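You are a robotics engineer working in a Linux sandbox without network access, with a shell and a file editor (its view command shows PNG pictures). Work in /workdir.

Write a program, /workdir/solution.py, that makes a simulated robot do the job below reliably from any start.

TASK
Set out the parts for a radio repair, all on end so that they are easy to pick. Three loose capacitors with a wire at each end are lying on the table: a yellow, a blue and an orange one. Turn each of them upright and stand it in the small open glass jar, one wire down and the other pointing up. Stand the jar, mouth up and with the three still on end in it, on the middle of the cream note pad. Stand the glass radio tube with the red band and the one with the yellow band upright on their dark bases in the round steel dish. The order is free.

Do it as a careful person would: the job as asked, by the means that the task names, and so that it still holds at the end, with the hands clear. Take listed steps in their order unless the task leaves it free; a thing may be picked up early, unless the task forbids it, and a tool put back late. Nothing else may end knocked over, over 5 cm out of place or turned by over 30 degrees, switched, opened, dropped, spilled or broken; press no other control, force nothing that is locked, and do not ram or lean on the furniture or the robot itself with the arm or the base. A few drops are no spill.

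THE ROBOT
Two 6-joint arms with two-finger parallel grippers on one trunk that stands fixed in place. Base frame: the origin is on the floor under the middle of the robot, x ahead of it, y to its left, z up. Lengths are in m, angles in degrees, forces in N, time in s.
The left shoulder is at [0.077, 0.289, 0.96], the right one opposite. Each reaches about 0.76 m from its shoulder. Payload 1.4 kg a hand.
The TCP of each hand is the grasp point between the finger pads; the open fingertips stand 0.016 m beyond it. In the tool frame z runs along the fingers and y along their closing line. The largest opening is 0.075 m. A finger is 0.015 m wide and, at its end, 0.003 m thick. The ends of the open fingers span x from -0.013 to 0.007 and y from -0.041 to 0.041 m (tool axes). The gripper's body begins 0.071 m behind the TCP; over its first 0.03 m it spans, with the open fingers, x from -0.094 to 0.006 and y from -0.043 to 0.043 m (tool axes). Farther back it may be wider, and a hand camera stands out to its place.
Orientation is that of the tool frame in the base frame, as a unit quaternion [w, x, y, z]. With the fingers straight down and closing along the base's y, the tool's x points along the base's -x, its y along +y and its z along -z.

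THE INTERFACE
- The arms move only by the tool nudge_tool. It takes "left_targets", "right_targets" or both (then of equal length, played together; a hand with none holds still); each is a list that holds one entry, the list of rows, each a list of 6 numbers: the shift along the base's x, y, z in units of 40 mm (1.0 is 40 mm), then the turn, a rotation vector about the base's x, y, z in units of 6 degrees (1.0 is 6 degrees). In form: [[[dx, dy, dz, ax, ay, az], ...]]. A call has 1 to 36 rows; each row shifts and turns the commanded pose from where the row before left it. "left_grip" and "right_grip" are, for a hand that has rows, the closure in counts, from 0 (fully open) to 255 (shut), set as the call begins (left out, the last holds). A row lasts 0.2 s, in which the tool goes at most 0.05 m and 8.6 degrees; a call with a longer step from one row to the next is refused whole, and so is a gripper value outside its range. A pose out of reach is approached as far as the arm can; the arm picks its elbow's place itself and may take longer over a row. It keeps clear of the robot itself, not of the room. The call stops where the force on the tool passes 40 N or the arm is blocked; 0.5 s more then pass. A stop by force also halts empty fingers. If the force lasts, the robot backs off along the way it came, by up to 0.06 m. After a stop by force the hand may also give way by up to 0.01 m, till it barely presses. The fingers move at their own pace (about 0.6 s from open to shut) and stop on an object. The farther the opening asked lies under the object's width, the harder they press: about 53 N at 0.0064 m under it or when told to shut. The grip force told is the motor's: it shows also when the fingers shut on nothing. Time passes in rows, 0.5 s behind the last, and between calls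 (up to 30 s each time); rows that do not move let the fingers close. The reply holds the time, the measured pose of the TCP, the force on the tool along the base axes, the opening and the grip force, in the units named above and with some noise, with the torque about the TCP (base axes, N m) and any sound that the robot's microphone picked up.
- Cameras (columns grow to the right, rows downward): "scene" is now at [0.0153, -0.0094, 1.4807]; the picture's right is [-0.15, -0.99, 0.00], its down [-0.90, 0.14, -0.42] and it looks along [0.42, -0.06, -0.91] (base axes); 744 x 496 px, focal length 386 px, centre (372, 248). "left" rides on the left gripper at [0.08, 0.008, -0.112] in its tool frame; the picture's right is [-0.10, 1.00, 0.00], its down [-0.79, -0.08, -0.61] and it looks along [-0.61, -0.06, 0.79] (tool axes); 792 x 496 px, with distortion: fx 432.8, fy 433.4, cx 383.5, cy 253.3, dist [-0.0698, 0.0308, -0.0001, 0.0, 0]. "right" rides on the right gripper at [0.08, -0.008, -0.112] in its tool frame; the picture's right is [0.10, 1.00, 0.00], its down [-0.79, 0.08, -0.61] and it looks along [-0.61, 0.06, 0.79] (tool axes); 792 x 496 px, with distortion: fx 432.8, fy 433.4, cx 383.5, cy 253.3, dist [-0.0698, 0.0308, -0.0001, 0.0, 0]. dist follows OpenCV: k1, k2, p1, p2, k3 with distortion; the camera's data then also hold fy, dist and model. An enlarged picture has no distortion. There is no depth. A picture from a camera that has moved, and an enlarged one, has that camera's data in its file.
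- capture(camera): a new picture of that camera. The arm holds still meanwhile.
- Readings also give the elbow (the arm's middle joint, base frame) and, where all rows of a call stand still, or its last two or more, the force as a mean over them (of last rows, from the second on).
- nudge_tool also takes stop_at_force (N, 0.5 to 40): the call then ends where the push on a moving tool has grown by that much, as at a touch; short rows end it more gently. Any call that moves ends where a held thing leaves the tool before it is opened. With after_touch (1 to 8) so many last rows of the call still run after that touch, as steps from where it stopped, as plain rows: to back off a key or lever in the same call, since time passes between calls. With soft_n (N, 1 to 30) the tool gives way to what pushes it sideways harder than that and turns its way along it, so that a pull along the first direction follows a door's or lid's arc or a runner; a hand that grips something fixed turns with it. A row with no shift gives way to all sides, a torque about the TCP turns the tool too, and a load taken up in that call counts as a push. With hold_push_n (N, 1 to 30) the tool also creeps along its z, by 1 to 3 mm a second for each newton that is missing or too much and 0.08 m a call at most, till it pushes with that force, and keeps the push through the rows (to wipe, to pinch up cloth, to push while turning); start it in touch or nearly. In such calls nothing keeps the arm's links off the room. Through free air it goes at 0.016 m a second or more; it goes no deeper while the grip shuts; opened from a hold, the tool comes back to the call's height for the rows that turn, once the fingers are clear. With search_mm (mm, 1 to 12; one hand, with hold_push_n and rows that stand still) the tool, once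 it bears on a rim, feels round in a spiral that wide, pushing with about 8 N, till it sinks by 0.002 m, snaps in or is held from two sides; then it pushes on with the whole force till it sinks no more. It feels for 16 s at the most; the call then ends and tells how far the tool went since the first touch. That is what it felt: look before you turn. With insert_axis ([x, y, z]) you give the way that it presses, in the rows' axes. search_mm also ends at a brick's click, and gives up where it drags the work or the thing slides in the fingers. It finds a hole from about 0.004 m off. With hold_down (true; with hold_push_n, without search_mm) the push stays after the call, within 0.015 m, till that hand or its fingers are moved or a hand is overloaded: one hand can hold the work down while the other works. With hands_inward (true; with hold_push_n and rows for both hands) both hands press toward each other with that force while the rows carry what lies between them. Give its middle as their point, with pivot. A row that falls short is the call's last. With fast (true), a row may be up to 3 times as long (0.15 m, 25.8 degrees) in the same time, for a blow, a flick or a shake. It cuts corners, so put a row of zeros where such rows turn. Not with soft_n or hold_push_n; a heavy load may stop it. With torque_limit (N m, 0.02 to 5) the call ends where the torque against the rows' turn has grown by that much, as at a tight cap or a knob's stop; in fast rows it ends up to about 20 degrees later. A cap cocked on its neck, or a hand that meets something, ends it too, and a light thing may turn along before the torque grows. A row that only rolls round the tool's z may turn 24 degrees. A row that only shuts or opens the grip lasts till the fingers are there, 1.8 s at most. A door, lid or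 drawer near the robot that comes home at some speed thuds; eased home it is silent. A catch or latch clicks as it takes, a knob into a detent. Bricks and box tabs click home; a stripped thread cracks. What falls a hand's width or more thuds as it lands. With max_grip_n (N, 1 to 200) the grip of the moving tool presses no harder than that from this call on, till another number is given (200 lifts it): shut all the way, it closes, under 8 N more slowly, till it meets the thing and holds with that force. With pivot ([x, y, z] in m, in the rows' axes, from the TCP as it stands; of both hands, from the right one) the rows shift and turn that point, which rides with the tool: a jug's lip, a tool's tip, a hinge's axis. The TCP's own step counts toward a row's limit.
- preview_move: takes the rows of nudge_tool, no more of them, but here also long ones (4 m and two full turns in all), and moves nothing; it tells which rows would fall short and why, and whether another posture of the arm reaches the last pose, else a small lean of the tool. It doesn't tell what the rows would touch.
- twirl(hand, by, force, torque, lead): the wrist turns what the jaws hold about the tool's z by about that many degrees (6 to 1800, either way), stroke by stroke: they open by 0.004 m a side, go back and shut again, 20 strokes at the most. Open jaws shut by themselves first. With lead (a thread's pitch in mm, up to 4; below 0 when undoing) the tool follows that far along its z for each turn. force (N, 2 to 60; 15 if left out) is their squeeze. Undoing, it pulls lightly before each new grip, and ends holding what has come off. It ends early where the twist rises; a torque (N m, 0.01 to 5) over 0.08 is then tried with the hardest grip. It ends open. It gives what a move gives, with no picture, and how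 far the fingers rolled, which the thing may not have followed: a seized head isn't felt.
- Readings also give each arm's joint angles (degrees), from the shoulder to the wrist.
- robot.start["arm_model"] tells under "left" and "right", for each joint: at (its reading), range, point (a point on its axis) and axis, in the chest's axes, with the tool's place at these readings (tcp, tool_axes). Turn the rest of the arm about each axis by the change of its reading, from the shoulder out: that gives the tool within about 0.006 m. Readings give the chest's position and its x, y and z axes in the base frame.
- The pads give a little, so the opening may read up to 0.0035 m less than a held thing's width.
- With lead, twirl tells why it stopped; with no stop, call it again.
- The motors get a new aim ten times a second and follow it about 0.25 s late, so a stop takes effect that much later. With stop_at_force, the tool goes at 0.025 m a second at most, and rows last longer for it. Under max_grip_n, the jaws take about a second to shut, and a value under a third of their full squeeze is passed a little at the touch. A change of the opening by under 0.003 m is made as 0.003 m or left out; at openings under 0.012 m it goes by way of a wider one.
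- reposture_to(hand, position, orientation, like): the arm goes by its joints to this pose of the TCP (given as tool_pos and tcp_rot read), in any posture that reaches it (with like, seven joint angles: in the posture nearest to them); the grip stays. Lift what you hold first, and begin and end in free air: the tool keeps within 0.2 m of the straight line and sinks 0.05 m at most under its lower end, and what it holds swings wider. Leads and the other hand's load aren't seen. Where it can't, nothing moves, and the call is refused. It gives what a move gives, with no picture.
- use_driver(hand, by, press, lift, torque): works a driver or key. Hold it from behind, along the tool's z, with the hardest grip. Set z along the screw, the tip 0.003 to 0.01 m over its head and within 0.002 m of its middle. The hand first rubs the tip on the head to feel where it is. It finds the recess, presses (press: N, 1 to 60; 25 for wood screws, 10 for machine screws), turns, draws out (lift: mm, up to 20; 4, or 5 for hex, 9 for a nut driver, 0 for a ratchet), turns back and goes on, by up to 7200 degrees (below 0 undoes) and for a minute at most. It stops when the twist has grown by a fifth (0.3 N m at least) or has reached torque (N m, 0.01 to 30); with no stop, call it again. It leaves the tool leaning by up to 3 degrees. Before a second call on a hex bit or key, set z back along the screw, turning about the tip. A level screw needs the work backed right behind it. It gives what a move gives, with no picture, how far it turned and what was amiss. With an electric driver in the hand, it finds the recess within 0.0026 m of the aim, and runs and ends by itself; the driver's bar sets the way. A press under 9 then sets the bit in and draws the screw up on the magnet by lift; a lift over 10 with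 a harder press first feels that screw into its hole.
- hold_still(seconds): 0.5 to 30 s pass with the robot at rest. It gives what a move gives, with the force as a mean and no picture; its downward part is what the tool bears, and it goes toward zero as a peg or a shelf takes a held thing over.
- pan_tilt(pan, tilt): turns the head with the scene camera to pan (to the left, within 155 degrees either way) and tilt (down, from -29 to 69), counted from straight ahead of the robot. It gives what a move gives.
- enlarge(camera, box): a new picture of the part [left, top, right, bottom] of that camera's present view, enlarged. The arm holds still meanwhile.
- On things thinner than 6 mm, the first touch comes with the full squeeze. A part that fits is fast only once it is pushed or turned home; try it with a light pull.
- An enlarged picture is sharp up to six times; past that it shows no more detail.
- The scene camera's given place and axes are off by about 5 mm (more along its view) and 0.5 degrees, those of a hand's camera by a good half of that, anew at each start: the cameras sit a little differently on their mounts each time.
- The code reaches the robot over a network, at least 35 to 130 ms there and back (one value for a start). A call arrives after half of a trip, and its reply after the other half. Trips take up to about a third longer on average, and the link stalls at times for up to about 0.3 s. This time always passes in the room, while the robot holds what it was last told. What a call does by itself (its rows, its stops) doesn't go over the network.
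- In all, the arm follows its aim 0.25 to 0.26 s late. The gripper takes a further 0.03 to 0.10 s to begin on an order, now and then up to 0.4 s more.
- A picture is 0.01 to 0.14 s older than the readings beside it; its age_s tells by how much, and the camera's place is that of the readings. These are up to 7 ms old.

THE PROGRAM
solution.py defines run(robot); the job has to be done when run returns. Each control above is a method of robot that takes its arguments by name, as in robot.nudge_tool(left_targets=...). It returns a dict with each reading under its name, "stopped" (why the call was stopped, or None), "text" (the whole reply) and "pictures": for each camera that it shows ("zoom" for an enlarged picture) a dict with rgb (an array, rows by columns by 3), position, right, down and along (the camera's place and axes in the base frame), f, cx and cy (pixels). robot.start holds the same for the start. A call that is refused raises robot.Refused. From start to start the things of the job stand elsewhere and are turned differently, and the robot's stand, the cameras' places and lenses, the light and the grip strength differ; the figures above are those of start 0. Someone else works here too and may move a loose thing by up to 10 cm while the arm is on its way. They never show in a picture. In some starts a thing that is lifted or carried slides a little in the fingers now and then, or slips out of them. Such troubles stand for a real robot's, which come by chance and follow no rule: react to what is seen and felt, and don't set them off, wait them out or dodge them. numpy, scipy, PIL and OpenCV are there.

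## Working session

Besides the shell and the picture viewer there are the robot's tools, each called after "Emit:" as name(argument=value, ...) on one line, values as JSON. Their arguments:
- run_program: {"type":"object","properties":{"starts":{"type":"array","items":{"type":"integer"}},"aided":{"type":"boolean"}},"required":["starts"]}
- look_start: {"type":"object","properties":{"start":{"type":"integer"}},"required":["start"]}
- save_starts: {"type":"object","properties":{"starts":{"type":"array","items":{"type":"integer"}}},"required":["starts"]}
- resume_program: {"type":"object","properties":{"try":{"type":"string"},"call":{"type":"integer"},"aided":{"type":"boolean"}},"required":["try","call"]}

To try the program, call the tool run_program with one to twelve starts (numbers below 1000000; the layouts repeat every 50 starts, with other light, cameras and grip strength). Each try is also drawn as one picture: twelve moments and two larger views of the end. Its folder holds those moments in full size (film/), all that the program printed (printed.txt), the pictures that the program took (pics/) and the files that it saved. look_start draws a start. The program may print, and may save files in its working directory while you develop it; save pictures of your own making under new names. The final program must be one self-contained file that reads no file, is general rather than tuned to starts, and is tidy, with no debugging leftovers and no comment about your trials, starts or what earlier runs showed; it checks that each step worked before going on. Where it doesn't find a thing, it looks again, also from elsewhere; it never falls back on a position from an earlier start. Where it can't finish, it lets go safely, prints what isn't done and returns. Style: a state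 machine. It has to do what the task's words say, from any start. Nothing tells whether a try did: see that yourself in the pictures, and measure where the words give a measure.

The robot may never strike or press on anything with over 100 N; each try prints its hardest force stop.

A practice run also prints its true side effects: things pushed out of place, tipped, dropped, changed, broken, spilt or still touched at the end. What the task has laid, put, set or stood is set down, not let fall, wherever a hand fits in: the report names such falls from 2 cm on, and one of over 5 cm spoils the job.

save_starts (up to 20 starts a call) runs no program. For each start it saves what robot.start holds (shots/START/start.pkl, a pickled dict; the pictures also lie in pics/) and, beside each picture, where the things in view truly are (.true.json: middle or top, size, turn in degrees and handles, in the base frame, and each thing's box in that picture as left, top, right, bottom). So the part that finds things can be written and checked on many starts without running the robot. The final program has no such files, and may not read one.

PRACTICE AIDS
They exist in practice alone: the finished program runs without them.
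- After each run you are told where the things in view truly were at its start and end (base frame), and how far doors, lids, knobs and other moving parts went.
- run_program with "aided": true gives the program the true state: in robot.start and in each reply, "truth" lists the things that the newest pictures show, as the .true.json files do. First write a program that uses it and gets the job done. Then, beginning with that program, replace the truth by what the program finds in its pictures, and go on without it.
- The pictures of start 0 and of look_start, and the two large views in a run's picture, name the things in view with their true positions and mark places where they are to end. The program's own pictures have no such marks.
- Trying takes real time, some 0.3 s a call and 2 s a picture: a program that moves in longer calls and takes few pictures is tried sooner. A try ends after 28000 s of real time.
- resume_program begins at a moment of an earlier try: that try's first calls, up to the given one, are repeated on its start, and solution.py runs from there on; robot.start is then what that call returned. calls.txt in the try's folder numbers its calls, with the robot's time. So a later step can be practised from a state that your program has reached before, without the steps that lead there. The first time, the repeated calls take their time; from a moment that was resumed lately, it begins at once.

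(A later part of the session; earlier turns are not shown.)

```bash
cd /workdir && ls -la . src dev runs && cat src/a_geometry.py
```

```text
.:
total 4904
drwxr-xr-x  8 agent agent    4096 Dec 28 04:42 .
drwxr-xr-x 22 root  root     4096 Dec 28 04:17 ..
-rw-r--r--  1 agent agent     958 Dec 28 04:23 chk1.py
drwxr-xr-x  2 agent agent    4096 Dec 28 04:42 dev
-rw-r--r--  1 agent agent   85022 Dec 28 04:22 lay_a.png
-rw-r--r--  1 agent agent   85299 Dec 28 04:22 lay_b.png
drwxr-xr-x  2 agent agent    4096 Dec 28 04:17 pics
drwxr-xr-x 20 agent agent    4096 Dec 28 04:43 runs
drwxr-xr-x 32 agent agent    4096 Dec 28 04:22 shots
-rw-r--r--  1 agent agent    6122 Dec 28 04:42 solution.py
drwxr-xr-x  2 agent agent    4096 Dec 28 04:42 src
drwxr-xr-x  3 agent agent    4096 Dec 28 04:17 start0
-rw-r--r--  1 agent agent    1580 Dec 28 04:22 tools_layout.py
-rw-r--r--  1 agent agent 2895102 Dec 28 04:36 v.png
-rw-r--r--  1 agent agent 1901008 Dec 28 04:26 v1.png

dev:
total 44
drwxr-xr-x 2 agent agent 4096 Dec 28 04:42 .
drwxr-xr-x 8 agent agent 4096 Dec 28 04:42 ..
-rw-r--r-- 1 agent agent 4122 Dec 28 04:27 base.py
-rw-r--r-- 1 agent agent 5218 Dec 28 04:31 calib.py
-rw-r--r-- 1 agent agent 2120 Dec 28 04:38 col.py
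-rw-r--r-- 1 agent agent 2023 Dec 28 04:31 fit1.py
-rw-r--r-- 1 agent agent 1055 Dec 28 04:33 fric.py
-rw-r--r-- 1 agent agent  603 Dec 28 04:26 mont.py
-rw-r--r-- 1 agent agent  846 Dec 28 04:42 t1.py

runs:
total 80
drwxr-xr-x 20 agent agent 4096 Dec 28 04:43 .
drwxr-xr-x  8 agent agent 4096 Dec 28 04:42 ..
drwxr-xr-x  3 agent agent 4096 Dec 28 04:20 002_start1
drwxr-xr-x  4 agent agent 4096 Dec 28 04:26 004_start0
drwxr-xr-x  4 agent agent 4096 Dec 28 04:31 005_start3
drwxr-xr-x  4 agent agent 4096 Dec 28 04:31 005_start5
drwxr-xr-x  4 agent agent 4096 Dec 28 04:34 006_start4
drwxr-xr-x  4 agent agent 4096 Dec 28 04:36 007_start3
drwxr-xr-x  4 agent agent 4096 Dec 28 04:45 008_start1
drwxr-xr-x  4 agent agent 4096 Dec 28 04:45 008_start10
drwxr-xr-x  4 agent agent 4096 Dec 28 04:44 008_start11
drwxr-xr-x  4 agent agent 4096 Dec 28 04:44 008_start14
drwxr-xr-x  4 agent agent 4096 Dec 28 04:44 008_start18
drwxr-xr-x  4 agent agent 4096 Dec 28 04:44 008_start2
drwxr-xr-x  4 agent agent 4096 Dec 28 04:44 008_start21
drwxr-xr-x  4 agent agent 4096 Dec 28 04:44 008_start26
drwxr-xr-x  4 agent agent 4096 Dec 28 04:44 008_start27
drwxr-xr-x  4 agent agent 4096 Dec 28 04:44 008_start6
drwxr-xr-x  4 agent agent 4096 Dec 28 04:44 008_start7
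drwxr-xr-x  4 agent agent 4096 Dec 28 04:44 008_start8

src:
total 16
drwxr-xr-x 2 agent agent 4096 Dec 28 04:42 .
drwxr-xr-x 8 agent agent 4096 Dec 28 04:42 ..
-rw-r--r-- 1 agent agent 6931 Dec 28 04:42 a_geometry.py
"""Sets out the parts for a radio repair.

Two radio tubes are stood in the steel dish, the glass jar is stood on the middle of the note
pad, and three capacitors are turned upright and stood in the jar.

The program is a state machine (see Job). The head camera surveys the bench, the hand cameras
refine what it found, and one Kalman filter (see World) estimates both the places of the things
and the errors of the arms and cameras. After each thing the bench is surveyed anew, and the
next step is chosen from what is seen there.
"""
import itertools
from dataclasses import dataclass, field

import cv2
import numpy as np
from scipy.spatial import ConvexHull
from scipy.spatial.transform import Rotation

MM = 0.001
DEG = np.pi / 180
UP = np.array([0.0, 0.0, 1.0])
TABLE = 0.76
SIDES = {"left": 1, "right": -1}


class Setback(Exception):
    """A step did not work; the job goes on from a new look at the bench."""


# ---------------------------------------------------------------- geometry

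def turn(vector):
    return cv2.Rodrigues(np.asarray(vector, float))[0]


def turn_vector(matrix):
    return Rotation.from_matrix(matrix).as_rotvec()


def unit(vector):
    return vector / (np.linalg.norm(vector, axis=-1, keepdims=True) + 1e-12)


def level(heading):
    """The level unit vector with this heading."""
    return np.array([np.cos(heading), np.sin(heading), 0.0])


def heading_of(vector):
    return np.arctan2(vector[1], vector[0])


def wrap(angle):
    return (angle + np.pi) % (2 * np.pi) - np.pi


def angle_between(a, b):
    return np.arccos(np.clip(unit(a) @ unit(b), -1, 1))


def flat_distance(a, b):
    return np.linalg.norm((a - b)[..., :2], axis=-1)


def axes_along(z, towards=(1.0, 0.3, 0.2)):
    """Axes whose third one is z and whose first one faces `towards`."""
    z = unit(np.asarray(z, float))
    y = unit(np.cross(z, towards))
    return np.column_stack([np.cross(y, z), y, z])


def hand_axes(heading, tilt=0.0, lean=0.0):
    """Tool axes: fingers down, tilted to point along the heading, then leant to its left."""
    return turn(UP * heading) @ turn([lean, 0, 0]) @ turn([0, -tilt, 0]) @ np.diag([-1.0, 1.0, -1.0])


@dataclass(frozen=True)
class Pose:
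    p: np.ndarray
    R: np.ndarray

    def __matmul__(self, other):
        return Pose(self.p + self.R @ other.p, self.R @ other.R)

    def inverse(self):
        return Pose(-self.R.T @ self.p, self.R.T)

    def apply(self, points):
        return np.asarray(points) @ self.R.T + self.p

    def shifted(self, shift):
        return Pose(self.p + shift, self.R)

    def line_to(self, other, step=10 * MM, step_angle=3 * DEG):
        """Evenly spaced poses on the straight way to the other pose, this one left out."""
        way, twist = other.p - self.p, turn_vector(other.R @ self.R.T)
        count = int(max(np.linalg.norm(way) / step, np.linalg.norm(twist) / step_angle)) + 1
        return [Pose(self.p + way * t, turn(twist * t) @ self.R) for t in np.arange(1, count + 1) / count]

    @property
    def axis(self):
        return self.R[:, 2]


def rings(profile, count=24):
    """Points on a body of revolution about z, from its (height, radius) pairs."""
    angle = np.arange(count) * 2 * np.pi / count
    return np.vstack([np.column_stack([r * np.cos(angle), r * np.sin(angle), np.full(count, z)])
                      for z, r in profile])


def box(xs, ys, zs):
    return np.array(list(itertools.product(xs, ys, zs)), float)


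# ---------------------------------------------------------------- the arms

class Chain:
    """Kinematics of an arm: base yaw, three pitch joints, wrist yaw and roll."""

    MARGIN = 4 * DEG
    LEAST_BEND = 17 * DEG

    def __init__(self, model, chest):
        self.moving = [i for i, (low, high) in enumerate(model["range"]) if low < high]
        self.at = np.radians(model["at"])[self.moving]
        self.limits = np.radians(model["range"])[self.moving]
        self.points = chest.apply(np.array(model["point"])[self.moving])
        self.axes = unit(np.array(model["axis"])[self.moving] @ chest.R.T)
        tool_axes = Rotation.from_matrix(np.array(model["tool_axes"]).T).as_matrix()
        self.tool = chest @ Pose(np.array(model["tcp"]), tool_axes)

        base, shoulder, elbow, wrist, yaw_point, roll_point = self.points
        centre = roll_point + self.axes[5] * ((yaw_point - roll_point) @ self.axes[5])
        self.centre_in_tool = self.tool.inverse().apply(centre)
        self.shoulder = np.array([flat_distance(shoulder, base), shoulder[2]])
        self.links = [np.linalg.norm(b - a) for a, b in ((shoulder, elbow), (elbow, wrist), (wrist, centre))]
        self.signs = np.ones(6)
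        self.zero = self._angles(self.tool)
        nudged = self._angles(self.forward(self.at + DEG)[0])
        self.signs = np.sign(wrap(nudged - self.zero))

    def forward(self, q):
        """The tool's pose, the joints' places and the Jacobian."""
        link, axes, points = Pose(np.zeros(3), np.eye(3)), [], []
        for point, axis, angle in zip(self.points, self.axes, q - self.at):
            axes.append(link.R @ axis)
            points.append(link.apply(point))
            rotation = turn(axis * angle)
            link = link @ Pose(point - rotation @ point, rotation)
        tool, axes, points = link @ self.tool, np.array(axes), np.array(points)
        return tool, points, np.vstack([np.cross(axes, tool.p - points).T, axes.T])

    def _angles(self, pose):
        upper, fore, hand = self.links
        centre = pose.apply(self.centre_in_tool) - self.points[0] * [1, 1, 0]
        heading = heading_of(centre)
        x, _, z = (turn(-UP * heading) @ pose.R).T
        pitch = np.arctan2(z[0], -z[2])
        out = np.hypot(centre[0], centre[1]) - hand * np.sin(pitch) - self.shoulder[0]
        up = centre[2] + hand * np.cos(pitch) - self.shoulder[1]
        cosine = (out ** 2 + up ** 2 - upper ** 2 - fore ** 2) / (2 * upper * fore)
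        if abs(cosine) > np.cos(self.LEAST_BEND / 2):
            return None
        bend = np.arccos(cosine)
        rise = np.arctan2(up, out) + np.arctan2(fore * np.sin(bend), upper + fore * np.cos(bend))
        normal = np.array([-np.cos(pitch), 0, -np.sin(pitch)])
        roll = np.arctan2(np.cross(normal, x) @ z, normal @ x)
        return np.array([heading, rise, bend, pitch - rise + bend, np.arcsin(z[1]), roll])

    def inverse(self, pose):
        """The joint angles for a pose, limits aside, or None where it is too far."""
        angles = self._angles(pose)
        return None if angles is None else self.at + self.signs * wrap(angles - self.zero)

    def room(self, q):
        """How far a posture is from the nearest limit or from the stretched elbow."""
        bend = self.zero[2] + self.signs[2] * (q[2] - self.at[2])
        to_limits = np.minimum(q - self.limits[:, 0], self.limits[:, 1] - q).min()
        return min(to_limits - self.MARGIN, bend - self.LEAST_BEND)
```

```bash
cd /workdir && cat dev/base.py && cat solution.py | tail -70 && cat dev/mont.py
```

```text
import numpy as np, cv2, pickle
from scipy.spatial.transform import Rotation as Rot
def rv(v): return Rot.from_rotvec(v).as_matrix()
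def logr(R): return Rot.from_matrix(R).as_rotvec()
def q2R(q): return Rot.from_quat([q[1],q[2],q[3],q[0]]).as_matrix()
DOWN=np.diag([-1.,1.,-1.])
def orient(az,tilt=0,lean=0):
    # az: heading of the tool's -x side; tilt>0: fingers point towards the heading
    return rv([0,0,np.radians(az)])@rv([np.radians(lean),0,0])@rv([0,-np.radians(tilt),0])@DOWN
class Arm:
    def __init__(s,start,side):
        m=start['arm_model'][side]; k=[0,1,3,4,5,6]; s.k=k; s.side=side
        s.at=np.radians(np.array(m['at'])[k]); s.rng=np.radians(np.array(m['range'])[k])
        s.pt=np.array(m['point'])[k]+np.array([0,0,.96]); ax=np.array(m['axis'])[k]; s.ax=ax/np.linalg.norm(ax,axis=1)[:,None]
        s.tcp=np.array(m['tcp'])+np.array([0,0,.96]); s.R=Rot.from_matrix(np.array(m['tool_axes']).T).as_matrix()
    def fk(s,q,jac=False):
        R=np.eye(3);t=np.zeros(3);A=[];P=[]
        for i in range(6):
            A.append(R@s.ax[i]);P.append(R@s.pt[i]+t)
            Ri=cv2.Rodrigues(s.ax[i]*(q[i]-s.at[i]))[0]
            t=t+R@(s.pt[i]-Ri@s.pt[i]);R=R@Ri
        p=R@s.tcp+t
        if jac:
            A=np.array(A);P=np.array(P)
            return p,R@s.R,np.vstack([np.cross(A,p-P).T,A.T])
        return p,R@s.R
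    def ik(s,p,R,q0=None):
        q=s.at.copy() if q0 is None else q0.copy()
        for it in range(60):
            pp,RR,J=s.fk(q,True)
            e=np.r_[p-pp,logr(R@RR.T)]
            if np.abs(e).max()<1e-5: return q
            d=J.T@np.linalg.solve(J@J.T+1e-4*np.eye(6),e)
            d*=min(1,.4/np.abs(d).max())
            q=np.clip(q+d,s.rng[:,0]+.03,s.rng[:,1]-.03)
        return None
class Bot:
    def __init__(s,robot):
        s.r=robot; s.last=robot.start; s.arm={h:Arm(robot.start,h) for h in('left','right')}; s.log=[]
    def pose(s,h): return np.array(s.last[h+'_tool_pos']),q2R(s.last[h+'_tcp_rot'])
    def q(s,h): return np.radians(np.array(s.last[h+'_joint angles'])[[0,1,3,4,5,6]])
    def call(s,name,**k):
        r=getattr(s.r,name)(**k)
        if 'left_tool_pos' in r: s.last=r
        s.log.append((name,k,r))
        return r
    def rows(s,poses):
        return [list(np.r_[(b[0]-a[0])/.04,np.degrees(logr(b[1]@a[1].T))/6]) for a,b in zip(poses[:-1],poses[1:])]
    def play(s,h,rows,**k):
        for i in range(0,len(rows),36):
            r=s.call('nudge_tool',**{h+'_targets':[[[float(x) for x in w] for w in rows[i:i+36]]]},**k)
            if r['stopped']: print('stopped',r['stopped']); break
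        return r
    def line(s,h,p,R,step=.025,**k):
        p0,R0=s.pose(h); w=logr(R@R0.T)
        n=int(max(1,np.ceil(np.linalg.norm(p-p0)/step),np.ceil(np.degrees(np.linalg.norm(w))/6)))
        return s.play(h,s.rows([(p0+(p-p0)*t,rv(w*t)@R0) for t in np.linspace(0,1,n+1)]),**k)
    def joint(s,h,p,R,**k):
        a=s.arm[h]; q0=s.q(h); q1=a.ik(np.array(p),R,q0)
        if q1 is None: q1=a.ik(np.array(p),R)
        if q1 is None: print('no ik',h,p); return None
        n=2
        while True:
            rows=s.rows([a.fk(q0+(q1-q0)*t) for t in np.linspace(0,1,n+1)]); w=np.array(rows)
            if np.linalg.norm(w[:,:3],axis=1).max()<.9 and np.linalg.norm(w[:,3:],axis=1).max()<1.2: break
            n+=1
        return s.play(h,rows,**k)
    def err(s,h,p,R):
        pp,RR=s.pose(h); return np.round((pp-p)*1e3,1),np.round(np.degrees(logr(RR@R.T)),1)
    def save(s,name='log.pkl'): pickle.dump((s.r.start,s.log),open(name,'wb'))
def project(pic,P):
    R=np.c_[pic['right'],pic['down'],pic['along']]; q=(np.atleast_2d(P)-pic['position'])@R
    x=q[:,0]/q[:,2];y=q[:,1]/q[:,2]
    if pic.get('dist') is not None:
        r2=x*x+y*y;k=1+pic['dist'][0]*r2+pic['dist'][1]*r2*r2; x=x*k;y=y*k
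    return np.c_[pic['cx']+pic['f']*x,pic['cy']+pic.get('fy',pic['f'])*y]
def truth(r): return {t['name']:t for t in r['truth']}
CAM={'left':(np.array([.08,.008,-.112]),np.array([[-.10,1,0],[-.79,-.08,-.61],[-.61,-.06,.79]]).T),
     'right':(np.array([.08,-.008,-.112]),np.array([[.10,1,0],[-.79,.08,-.61],[-.61,.06,.79]]).T)}
        return [list(np.r_[(b[0]-a[0])/.04,np.degrees(logr(b[1]@a[1].T))/6]) for a,b in zip(poses[:-1],poses[1:])]
    def play(s,h,rows,**k):
        for i in range(0,len(rows),36):
            r=s.call('nudge_tool',**{h+'_targets':[[[float(x) for x in w] for w in rows[i:i+36]]]},**k)
            if r['stopped']: print('stopped',r['stopped']); break
        return r
    def line(s,h,p,R,step=.025,**k):
        p0,R0=s.pose(h); w=logr(R@R0.T)
        n=int(max(1,np.ceil(np.linalg.norm(p-p0)/step),np.ceil(np.degrees(np.linalg.norm(w))/6)))
        return s.play(h,s.rows([(p0+(p-p0)*t,rv(w*t)@R0) for t in np.linspace(0,1,n+1)]),**k)
    def joint(s,h,p,R,**k):
        a=s.arm[h]; q0=s.q(h); q1=a.ik(np.array(p),R,q0)
        if q1 is None: q1=a.ik(np.array(p),R)
        if q1 is None: print('no ik',h,p); return None
        n=2
        while True:
            rows=s.rows([a.fk(q0+(q1-q0)*t) for t in np.linspace(0,1,n+1)]); w=np.array(rows)
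            if np.linalg.norm(w[:,:3],axis=1).max()<.9 and np.linalg.norm(w[:,3:],axis=1).max()<1.2: break
            n+=1
        return s.play(h,rows,**k)
    def err(s,h,p,R):
        pp,RR=s.pose(h); return np.round((pp-p)*1e3,1),np.round(np.degrees(logr(RR@R.T)),1)
    def save(s,name='log.pkl'): pickle.dump((s.r.start,s.log),open(name,'wb'))
def project(pic,P):
    R=np.c_[pic['right'],pic['down'],pic['along']]; q=(np.atleast_2d(P)-pic['position'])@R
    x=q[:,0]/q[:,2];y=q[:,1]/q[:,2]
    if pic.get('dist') is not None:
        r2=x*x+y*y;k=1+pic['dist'][0]*r2+pic['dist'][1]*r2*r2; x=x*k;y=y*k
    return np.c_[pic['cx']+pic['f']*x,pic['cy']+pic.get('fy',pic['f'])*y]
def truth(r): return {t['name']:t for t in r['truth']}
CAM={'left':(np.array([.08,.008,-.112]),np.array([[-.10,1,0],[-.79,-.08,-.61],[-.61,-.06,.79]]).T),
     'right':(np.array([.08,-.008,-.112]),np.array([[.10,1,0],[-.79,.08,-.61],[-.61,.06,.79]]).T)}
def run(robot):
    b=Bot(robot); rng=np.random.default_rng(int(robot.start['left_tool_pos'][0]*1e4))
    park={h:(np.array([.24,.5*sg,1.0]),orient(40*sg)) for h,sg in(('left',1),('right',-1))}
    for h in park: b.joint(h,*park[h])
    b.call('pan_tilt',pan=0,tilt=57)
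    pic=robot.start['pictures']['scene']; k=pic['f']/900
    def survey():
        for i in (0,1):
            r=b.call('enlarge',camera='scene',box=[372+(i-1)*744*k,248-248*k,372+i*744*k,248+248*k])
    survey()
    T=truth(robot.start)
    for n,kk,r in b.log: T.update(truth(r))
    L=np.array([T[n]['centre'] for n in ['electrolytic capacitor','dipped film capacitor','polyester capacitor','six-volt radio tube','small glass jar']])
    c=L.mean(0)
    for h,sg in(('left',1),('right',-1)):
        a=b.arm[h]; cp,cR=CAM[h]; base=np.array([.06,.3*sg])
        rad=np.degrees(np.arctan2(*(c[:2]-base)[::-1]))
        def body(q):
            p,R=a.fk(q); return p+np.array([[0,0,.016],[-.1,.05,-.07],[-.1,-.05,-.07],[.11,0,-.11],[0,0,-.2]])@R.T
        def aim(c,az,tilt,lean,z):
            R=orient(az,tilt,lean); d=R@cR@np.array([0,-.27,1]); cam=c-d*((c[2]-(z+(R@cp)[2]))/d[2]); return cam-R@cp,R
        n=0; tries=0
        while n<12 and tries<5000:
            tries+=1
            if n==0: cc,az,tilt,lean,z=c,rad,10,0,.97
            else:
                cc=L[rng.integers(len(L))]*.6+.4*c; az=rad+rng.uniform(-105,105); tilt=rng.uniform(-45,45); lean=rng.uniform(-25,25); z=rng.uniform(.89,.96)
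                if n in(3,4): tilt=rng.uniform(-50,-35)
                if n in(5,6): tilt=rng.uniform(25,40)
            p,R=aim(cc,az,tilt,lean,z); q0=b.q(h); q=a.ik(p,R)
            if q is None or q[2]<.55 or p[0]<.2 or body(q)[:,2].min()<.885: 
                if n==0: c=c-[.01,0,0]
                continue
            if min(body(q0+(q-q0)*t)[:,2].min() for t in np.linspace(0,1,12))<.88: continue
            b.joint(h,p,R); b.call('capture',camera=h); n+=1
        b.joint(h,*park[h])
    survey()
    b.save()
import sys,cv2,numpy as np
# usage: mont.py cols scale files...
cols=int(sys.argv[1]); sc=float(sys.argv[2]); fs=sys.argv[3:]
ims=[cv2.imread(f) for f in fs]
ims=[cv2.resize(i,None,fx=sc,fy=sc,interpolation=cv2.INTER_AREA if sc<1 else cv2.INTER_CUBIC) for i in ims]
H=max(i.shape[0] for i in ims);W=max(i.shape[1] for i in ims)
rows=(len(ims)+cols-1)//cols
o=np.zeros((rows*H,cols*W,3),np.uint8)
for k,(i,f) in enumerate(zip(ims,fs)):
    cv2.putText(i,f.split('/')[-1][:-4],(4,14),0,.5,(255,0,255),1)
    o[k//cols*H:k//cols*H+i.shape[0],k%cols*W:k%cols*W+i.shape[1]]=i
cv2.imwrite('/workdir/v.png',o)
```

```bash
cd /workdir && cat dev/calib.py dev/fit1.py dev/col.py; ls runs/008_start2/pics | head -40; python3 -c "
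import pickle
s,log=pickle.load(open('runs/008_start2/log.pkl','rb'))
for t in s['truth']: print(t)
print(s['pictures']['scene'].keys())
print([ (n, len(r.get('truth',[]))) for n,k,r in log])
"
```

```text
import sys; sys.path.insert(0,'/workdir/dev')
from base import *
from scipy.optimize import least_squares
def balance(rgb):
    f=rgb.astype(np.float32); g=f.mean(2); s=f.max(2)-f.min(2)
    m=(g>np.percentile(g,70))&(s<45)
    return np.clip(f*(210/np.median(f[m],axis=0)),0,255).astype(np.uint8)
def blobs(rgb,lo,hi,smin,vmin=50):
    hsv=cv2.cvtColor(rgb,cv2.COLOR_RGB2HSV); H=hsv[...,0].astype(int)
    m=((H-lo)%180<=(hi-lo)%180)&(hsv[...,1]>smin)&(hsv[...,2]>vmin)
    m=cv2.morphologyEx(m.astype(np.uint8),cv2.MORPH_CLOSE,np.ones((3,3),np.uint8))
    cs,_=cv2.findContours(m,cv2.RETR_EXTERNAL,cv2.CHAIN_APPROX_NONE); out=[]
    for c in cs:
        h=cv2.convexHull(c); M=cv2.moments(h)
        if M['m00']>6: out.append((np.array([M['m10'],M['m01']])/M['m00']+.5,M['m00']))
    return out
def pnp(pic,P,U,w=None):
    R0=np.c_[pic['right'],pic['down'],pic['along']]; R0=Rot.from_matrix(R0).as_matrix()
    def mk(x):
        R=rv(x[3:])@R0; return dict(pic,position=pic['position']+x[:3],right=R[:,0],down=R[:,1],along=R[:,2])
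    r=least_squares(lambda x:np.r_[(project(mk(x),P)-U).ravel(),x[:3]/.02],np.zeros(6),loss='soft_l1',f_scale=1.)
    return mk(r.x),r.x,r.fun[:-3].reshape(-1,2)
def marks(pic,T):
    rgb=balance(pic['rgb']); out={}
    spec=[('electrolytic capacitor',(100,118,120),0,.012*.026),('dipped film capacitor',(3,16,150),0,.014*.03),('polyester capacitor',(20,34,120),0,.01*.02),
          ('six-volt radio tube',(16,32,110),.038,.007*.008),('four-volt radio tube',(16,32,110),.043,.007*.008),('jar lid',(22,50,35),0,.046*.03),('small glass jar',(24,50,35),.015,.045*.03)]
    dark=cv2.erode((rgb.max(2)<60).astype(np.uint8),np.ones((11,11),np.uint8)); dark=cv2.dilate(dark,np.ones((15,15),np.uint8))
    dt=cv2.distanceTransform(1-dark,cv2.DIST_L2,3)
    C={};X={}
    for n,c,dz,A in spec:
        X[n]=np.array(T[n]['centre'])+[0,0,dz]; d=np.linalg.norm(X[n]-pic['position']); A=A*(433/d)**2
        if (X[n]-pic['position'])@pic['along']<.6*d: continue
        rad=np.sqrt(A)*.8; u=project(pic,X[n])[0]
        C[n]=[b[0] for b in blobs(rgb,*c) if .35*A<b[1]<3*A and np.linalg.norm(b[0]-u)<90 and rad<b[0][0]<792-rad and rad<b[0][1]<496-rad and dt[int(b[0][1]),int(b[0][0])]>rad]
    best=(0,None)
    names=[n for n in C if C[n]]
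    import itertools
    for a,b in itertools.combinations(names,2):
        for ua in C[a]:
            for ub in C[b]:
                p,x,res=pnp(pic,np.array([X[a],X[b]]),np.array([ua,ub]))
                if np.linalg.norm(x[3:])>.2: continue
                m={}
                for n in names:
                    u=project(p,X[n])[0]; k=min(C[n],key=lambda v:np.linalg.norm(v-u))
                    if np.linalg.norm(k-u)<11: m[n]=k
                if len(m)>best[0]: best=(len(m),m)
        if best[0]>=len(names)-1 and best[0]>3: break
    m=best[1] or {}
    if len(m)>=3:
        p,x,res=pnp(pic,np.array([X[n] for n in m]),np.array(list(m.values())))
        # pad corners
        t=T['stock list pad']; a=np.radians(t['yaw']); e=np.array([[np.cos(a),np.sin(a),0],[-np.sin(a),np.cos(a),0]])
        hsv=cv2.cvtColor(cv2.GaussianBlur(rgb,(0,0),.8),cv2.COLOR_RGB2HSV)
        pm=(((hsv[...,1]>22)&(hsv[...,0]<35)&(hsv[...,2]>55))).astype(np.uint8); pm=cv2.morphologyEx(cv2.morphologyEx(pm,cv2.MORPH_CLOSE,np.ones((5,5),np.uint8)),cv2.MORPH_OPEN,np.ones((3,3),np.uint8))
        cs=max(cv2.findContours(pm,cv2.RETR_EXTERNAL,cv2.CHAIN_APPROX_NONE)[0],key=lambda c:cv2.contourArea(c)*(np.linalg.norm(c[:,0].mean(0)-project(p,t['centre'])[0])<100))[:,0]+.5
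        cu=project(p,t['centre'])[0]
        for i,(s1,s2) in enumerate([(1,1),(1,-1),(-1,-1),(-1,1)]):
            n='pad%d'%i; X[n]=np.array(t['centre'])+e[0]*s1*.0635+e[1]*s2*.045; u=project(p,X[n])[0]
            if not(15<u[0]<777 and 15<u[1]<481) or dt[int(u[1]),int(u[0])]<14 or (X[n]-pic['position'])@pic['along']<.6*np.linalg.norm(X[n]-pic['position']): continue
            u1=project(p,X[n]-e[0]*s1*.02)[0]-u;u2=project(p,X[n]-e[1]*s2*.02)[0]-u; d=-(u1/np.linalg.norm(u1)+u2/np.linalg.norm(u2))
            near=cs[np.linalg.norm(cs-u,axis=1)<20]
            if len(near):
                k=near[np.argmax(near@d)]
                if np.linalg.norm(k-u)<14: m[n]=k
    return m,X
if __name__=='__main__':
  for run in sys.argv[1:]:
    start,log=pickle.load(open(run+'/log.pkl','rb')); D=[]; last=start; prev=start; T=truth(start)
    for name,k,r in log: T.update(truth(r))
    for name,k,r in log:
        if 'left_tool_pos' in r: prev=last; last=r
        if name=='capture' and k['camera']!='scene':
            h=k['camera']; pic=r['pictures'][h]; m,X=marks(pic,T)
            if len(m)<4: continue
            p1,x,res=pnp(pic,np.array([X[n] for n in m]),np.array(list(m.values())))
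            print(h,np.round(last[h+'_joint angles']),np.round(x[:3]*1e3,1),np.round(np.degrees(x[3:]),1),len(m),np.round(np.sqrt((res**2).mean()),1))
            D.append(dict(h=h,q=np.radians(np.array(last[h+'_joint angles'])[[0,1,3,4,5,6]]),qp=np.radians(np.array(prev[h+'_joint angles'])[[0,1,3,4,5,6]]),p=np.array(last[h+'_tool_pos']),R=q2R(last[h+'_tcp_rot']),pic={a:b for a,b in pic.items() if a!='rgb'},m=m,X=X))
    pickle.dump((start['arm_model'],D),open(run+'/marks.pkl','wb'))
import sys; sys.path.insert(0,'/workdir/dev')
from base import *
from scipy.optimize import least_squares
np.set_printoptions(suppress=True,linewidth=200,precision=2)
for run in ['runs/005_start3','runs/005_start5']:
  am,D=pickle.load(open(run+'/marks.pkl','rb'))
  for h in('left','right'):
    a=Arm({'arm_model':am},h); d=[x for x in D if x['h']==h]
    e=np.array([np.r_[(a.fk(x['q'])[0]-x['p'])*1e3,np.degrees(logr(a.fk(x['q'])[1]@x['R'].T))] for x in d]); print(run,h,'fk err',np.abs(e).max(0))
    names=sorted({n for x in d for n in x['m']})
    for x in d:
        x['fk']=a.fk(x['q'],True); x['W']=Rot.from_matrix(np.c_[x['pic']['right'],x['pic']['down'],x['pic']['along']]).as_matrix()
        J=x['fk'][2]; x['tau']=(J[:3].T@np.array([0,0,-1.]))
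    def resid(z,mode):
        out=[]
        for x in d:
            dq=z[:6].copy()
            if 'g' in mode: dq+=z[12:18]*x['tau']/.3
            if 'b' in mode: dq+=z[18:24]*np.sign(x['q']-x['qp'])
            if 's' in mode: dq+=z[24:30]*(x['q']-a.at)
            p,R=a.fk(x['q']+dq); p0,R0,_=x['fk']; dR=R@R0.T
            pos=p+dR@(x['pic']['position']-p0)+R@z[6:9]; W=R@rv(z[9:12])@R0.T@x['W']
            if 'o' in mode: pos=pos+z[30:33]; 
            pic=dict(x['pic'],position=pos,right=W[:,0],down=W[:,1],along=W[:,2])
            P=np.array([x['X'][n]+z[33+3*names.index(n):36+3*names.index(n)] for n in x['m']])
            out.append((project(pic,P)-np.array(list(x['m'].values()))).ravel())
        return np.concatenate(out+[z[:6]/.1,z[6:9]/.01,z[9:12]/.03,z[12:30]/.05,z[30:33]/.01,z[33:]/.001])
    for mode in ['','o','g','b','s','gb','gbso']:
        r=least_squares(resid,np.zeros(33+3*len(names)),args=(mode,),loss='soft_l1',x_scale=.01); z=r.x; n=sum(2*len(x['m']) for x in d)
        print('  %4s cost %.0f med %.2f'%(mode,r.cost,np.median(np.abs(r.fun[:n]))),'dq',np.degrees(z[:6]),'cam',z[6:9]*1e3,np.degrees(z[9:12]),*[(k,np.degrees(z[i:i+6])) for k,i in(('g',12),('b',18),('s',24)) if k in mode],z[30:33]*1e3 if 'o' in mode else '')
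import sys,json; sys.path.insert(0,'/workdir/dev')
from base import *
np.set_printoptions(suppress=True,linewidth=200,precision=3)
def white(rgb):
    f=rgb[::3,::3].reshape(-1,3).astype(float); g=f.mean(1); m=(g>np.percentile(g,70))&(f.max(1)<254)
    return np.median(f[m],axis=0),np.median(f[m]/g[m,None],axis=0),(f.max(1)>=254).mean()
for run in ['005_start3']:
    start,log=pickle.load(open(f'runs/{run}/log.pkl','rb'))
    for cam in('left','right','scene','zoom'):
        W=[white(r['pictures'][cam]['rgb']) for n,k,r in log if cam in r.get('pictures',{})]
        print(run,cam,np.min([w[1] for w in W],0),np.max([w[1] for w in W],0),np.min([w[0].mean() for w in W]),np.max([w[0].mean() for w in W]))
S={}
allw=[]
for s in range(30):
    st=pickle.load(open(f'shots/{s}/start.pkl','rb'))
    for c in ['scene','left','right']:
        rgb=st['pictures'][c]['rgb']; w,ch,sat=white(rgb); allw.append(np.r_[ch,w.mean(),sat])
        im=np.clip(rgb/(ch*w.mean())*200,0,255).astype(np.uint8); hsv=cv2.cvtColor(im,cv2.COLOR_RGB2HSV_FULL).astype(float); hsv[...,0]*=360/256
        for t in json.load(open(f'shots/{s}/pics/000_{c}.true.json'))['things']:
            if 'box' not in t or c=='scene': continue
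            b=np.maximum(t['box'],0); p=hsv[b[1]:b[3],b[0]:b[2]].reshape(-1,3)
            n=t['name']
            if len(p)<300: continue
            if 'capac' in n: m=(p[:,1]>100)&(p[:,2]>60)
            elif 'six' in n: m=(p[:,1]>100)&(p[:,2]>60)&((p[:,0]<20)|(p[:,0]>340))
            elif 'four' in n: m=(p[:,1]>100)&(p[:,2]>60)&(p[:,0]>25)&(p[:,0]<80)
            elif 'glass' in n or 'lid' in n: m=(p[:,1]>40)&(p[:,2]>50)&(p[:,0]>55)&(p[:,0]<130)
            elif 'pad' in n: m=(p[:,1]>15)&(p[:,2]>140)
            elif 'sponge' in n: m=(p[:,1]>100)&(p[:,2]>60)&(p[:,0]>25)&(p[:,0]<80)
            else: continue
            if m.sum()>40:
                q=p[m]; q[q[:,0]>320,0]-=360; S.setdefault(n,[]).append(np.median(q,axis=0))
allw=np.array(allw); print('white',allw.min(0),allw.max(0))
for n,v in S.items(): v=np.array(v); print(n,len(v),np.percentile(v,[3,50,97],axis=0).T.round(0).tolist())
000_left.json
000_left.png
000_right.json
000_right.png
000_scene.json
000_scene.png
005_zoom.json
005_zoom.png
006_zoom.json
006_zoom.png
009_left.json
009_left.png
011_left.json
011_left.png
014_left.json
014_left.png
016_left.json
016_left.png
018_left.json
018_left.png
021_left.json
021_left.png
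023_left.json
023_left.png
025_left.json
025_left.png
028_left.json
028_left.png
030_left.json
030_left.png
033_left.json
033_left.png
036_left.json
036_left.png
040_right.json
040_right.png
043_right.json
043_right.png
045_right.json
045_right.png
{'name': 'electrolytic capacitor', 'centre': [0.368, 0.04, 0.766], 'size': [0.093, 0.012, 0.013], 'yaw': -115.0, 'tilt': 0, 'foot_top_z': [0.76, 0.773]}
{'name': 'nut jar', 'top': [0.565, -0.064, 0.764], 'size': [0.032, 0.032], 'yaw': -85.0}
{'name': 'dipped film capacitor', 'centre': [0.464, -0.009, 0.767], 'size': [0.093, 0.014, 0.015], 'yaw': 153.0, 'tilt': 0, 'foot_top_z': [0.76, 0.775]}
{'name': 'polyester capacitor', 'centre': [0.48, 0.091, 0.765], 'size': [0.093, 0.01, 0.011], 'yaw': 109.0, 'tilt': 0, 'foot_top_z': [0.76, 0.771]}
{'name': 'small glass jar', 'centre': [0.565, -0.064, 0.786], 'size': [0.049, 0.049, 0.052], 'yaw': -85.0, 'tilt': 0, 'foot_top_z': [0.76, 0.812]}
{'name': 'stock list pad', 'centre': [0.469, 0.291, 0.762], 'size': [0.127, 0.09, 0.004], 'yaw': -105.0, 'tilt': 0, 'foot_top_z': [0.76, 0.764]}
{'name': 'six-volt radio tube', 'centre': [0.407, -0.08, 0.802], 'size': [0.032, 0.032, 0.085], 'yaw': 175.0, 'tilt': 0, 'foot_top_z': [0.76, 0.845]}
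{'name': 'dish', 'top': [0.492, -0.35, 0.774], 'size': [0.094, 0.094], 'yaw': -48.0}
{'name': 'four-volt radio tube', 'centre': [0.487, -0.132, 0.807], 'size': [0.032, 0.032, 0.095], 'yaw': 166.0, 'tilt': 0, 'foot_top_z': [0.76, 0.855]}
{'name': 'steel parts dish', 'centre': [0.492, -0.35, 0.781], 'size': [0.15, 0.146, 0.042], 'yaw': -48.0, 'tilt': 0, 'foot_top_z': [0.76, 0.802]}
{'name': 'large carbon resistor', 'centre': [0.635, 0.0, 0.764], 'size': [0.093, 0.007, 0.008], 'yaw': -82.0, 'tilt': 0, 'foot_top_z': [0.76, 0.768]}
{'name': 'old paper capacitor', 'centre': [0.635, -0.235, 0.768], 'size': [0.093, 0.015, 0.016], 'yaw': -80.0, 'tilt': 0, 'foot_top_z': [0.76, 0.776]}
{'name': 'jar lid', 'centre': [0.62, 0.3, 0.766], 'size': [0.046, 0.046, 0.012], 'yaw': -90.0, 'tilt': 0, 'foot_top_z': [0.76, 0.772]}
{'name': 'film resistor', 'centre': [0.685, -0.035, 0.764], 'size': [0.093, 0.007, 0.008], 'yaw': -102.0, 'tilt': 0, 'foot_top_z': [0.76, 0.768]}
dict_keys(['position', 'right', 'down', 'along', 'f', 'cx', 'cy', 'age_s', 'rgb'])
[('nudge_tool', 12), ('nudge_tool', 11), ('pan_tilt', 11), ('enlarge', 11), ('enlarge', 11), ('nudge_tool', 16), ('capture', 16), ('nudge_tool', 14), ('capture', 14), ('nudge_tool', 16), ('capture', 16), ('nudge_tool', 16), ('capture', 16), ('nudge_tool', 16), ('capture', 16), ('nudge_tool', 14), ('capture', 14), ('nudge_tool', 16), ('capture', 16), ('nudge_tool', 16), ('capture', 16), ('nudge_tool', 15), ('capture', 15), ('nudge_tool', 16), ('capture', 16), ('nudge_tool', 16), ('capture', 16), ('nudge_tool', 16), ('capture', 16), ('nudge_tool', 11), ('nudge_tool', 15), ('capture', 15), ('nudge_tool', 16), ('capture', 16), ('nudge_tool', 13), ('capture', 13), ('nudge_tool', 16), ('capture', 16), ('nudge_tool', 16), ('capture', 16), ('nudge_tool',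 16), ('capture', 16), ('nudge_tool', 11), ('capture', 11), ('nudge_tool', 16), ('capture', 16), ('nudge_tool', 16), ('capture', 16), ('nudge_tool', 16), ('capture', 16), ('nudge_tool', 16), ('capture', 16), ('nudge_tool', 13), ('capture', 13), ('nudge_tool', 11), ('enlarge', 11), ('enlarge', 11)]
```

View /workdir/start0/pics/000_scene.png

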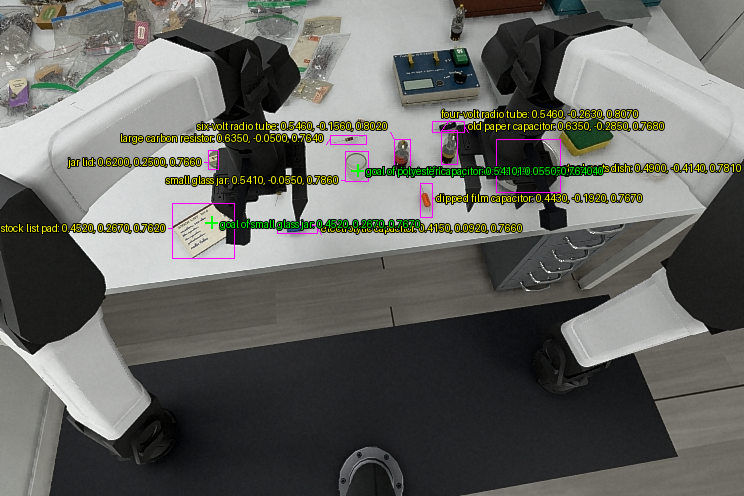

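```bash
cd /workdir && python3 dev/mont.py 2 1 runs/008_start2/pics/005_zoom.png runs/008_start2/pics/006_zoom.png runs/008_start8/pics/00[56]_zoom.png && cp v.png v1.png && python3 dev/mont.py 2 1 runs/008_start2/pics/{009,014,018,023}_left.png
```

```text
(no output)
```

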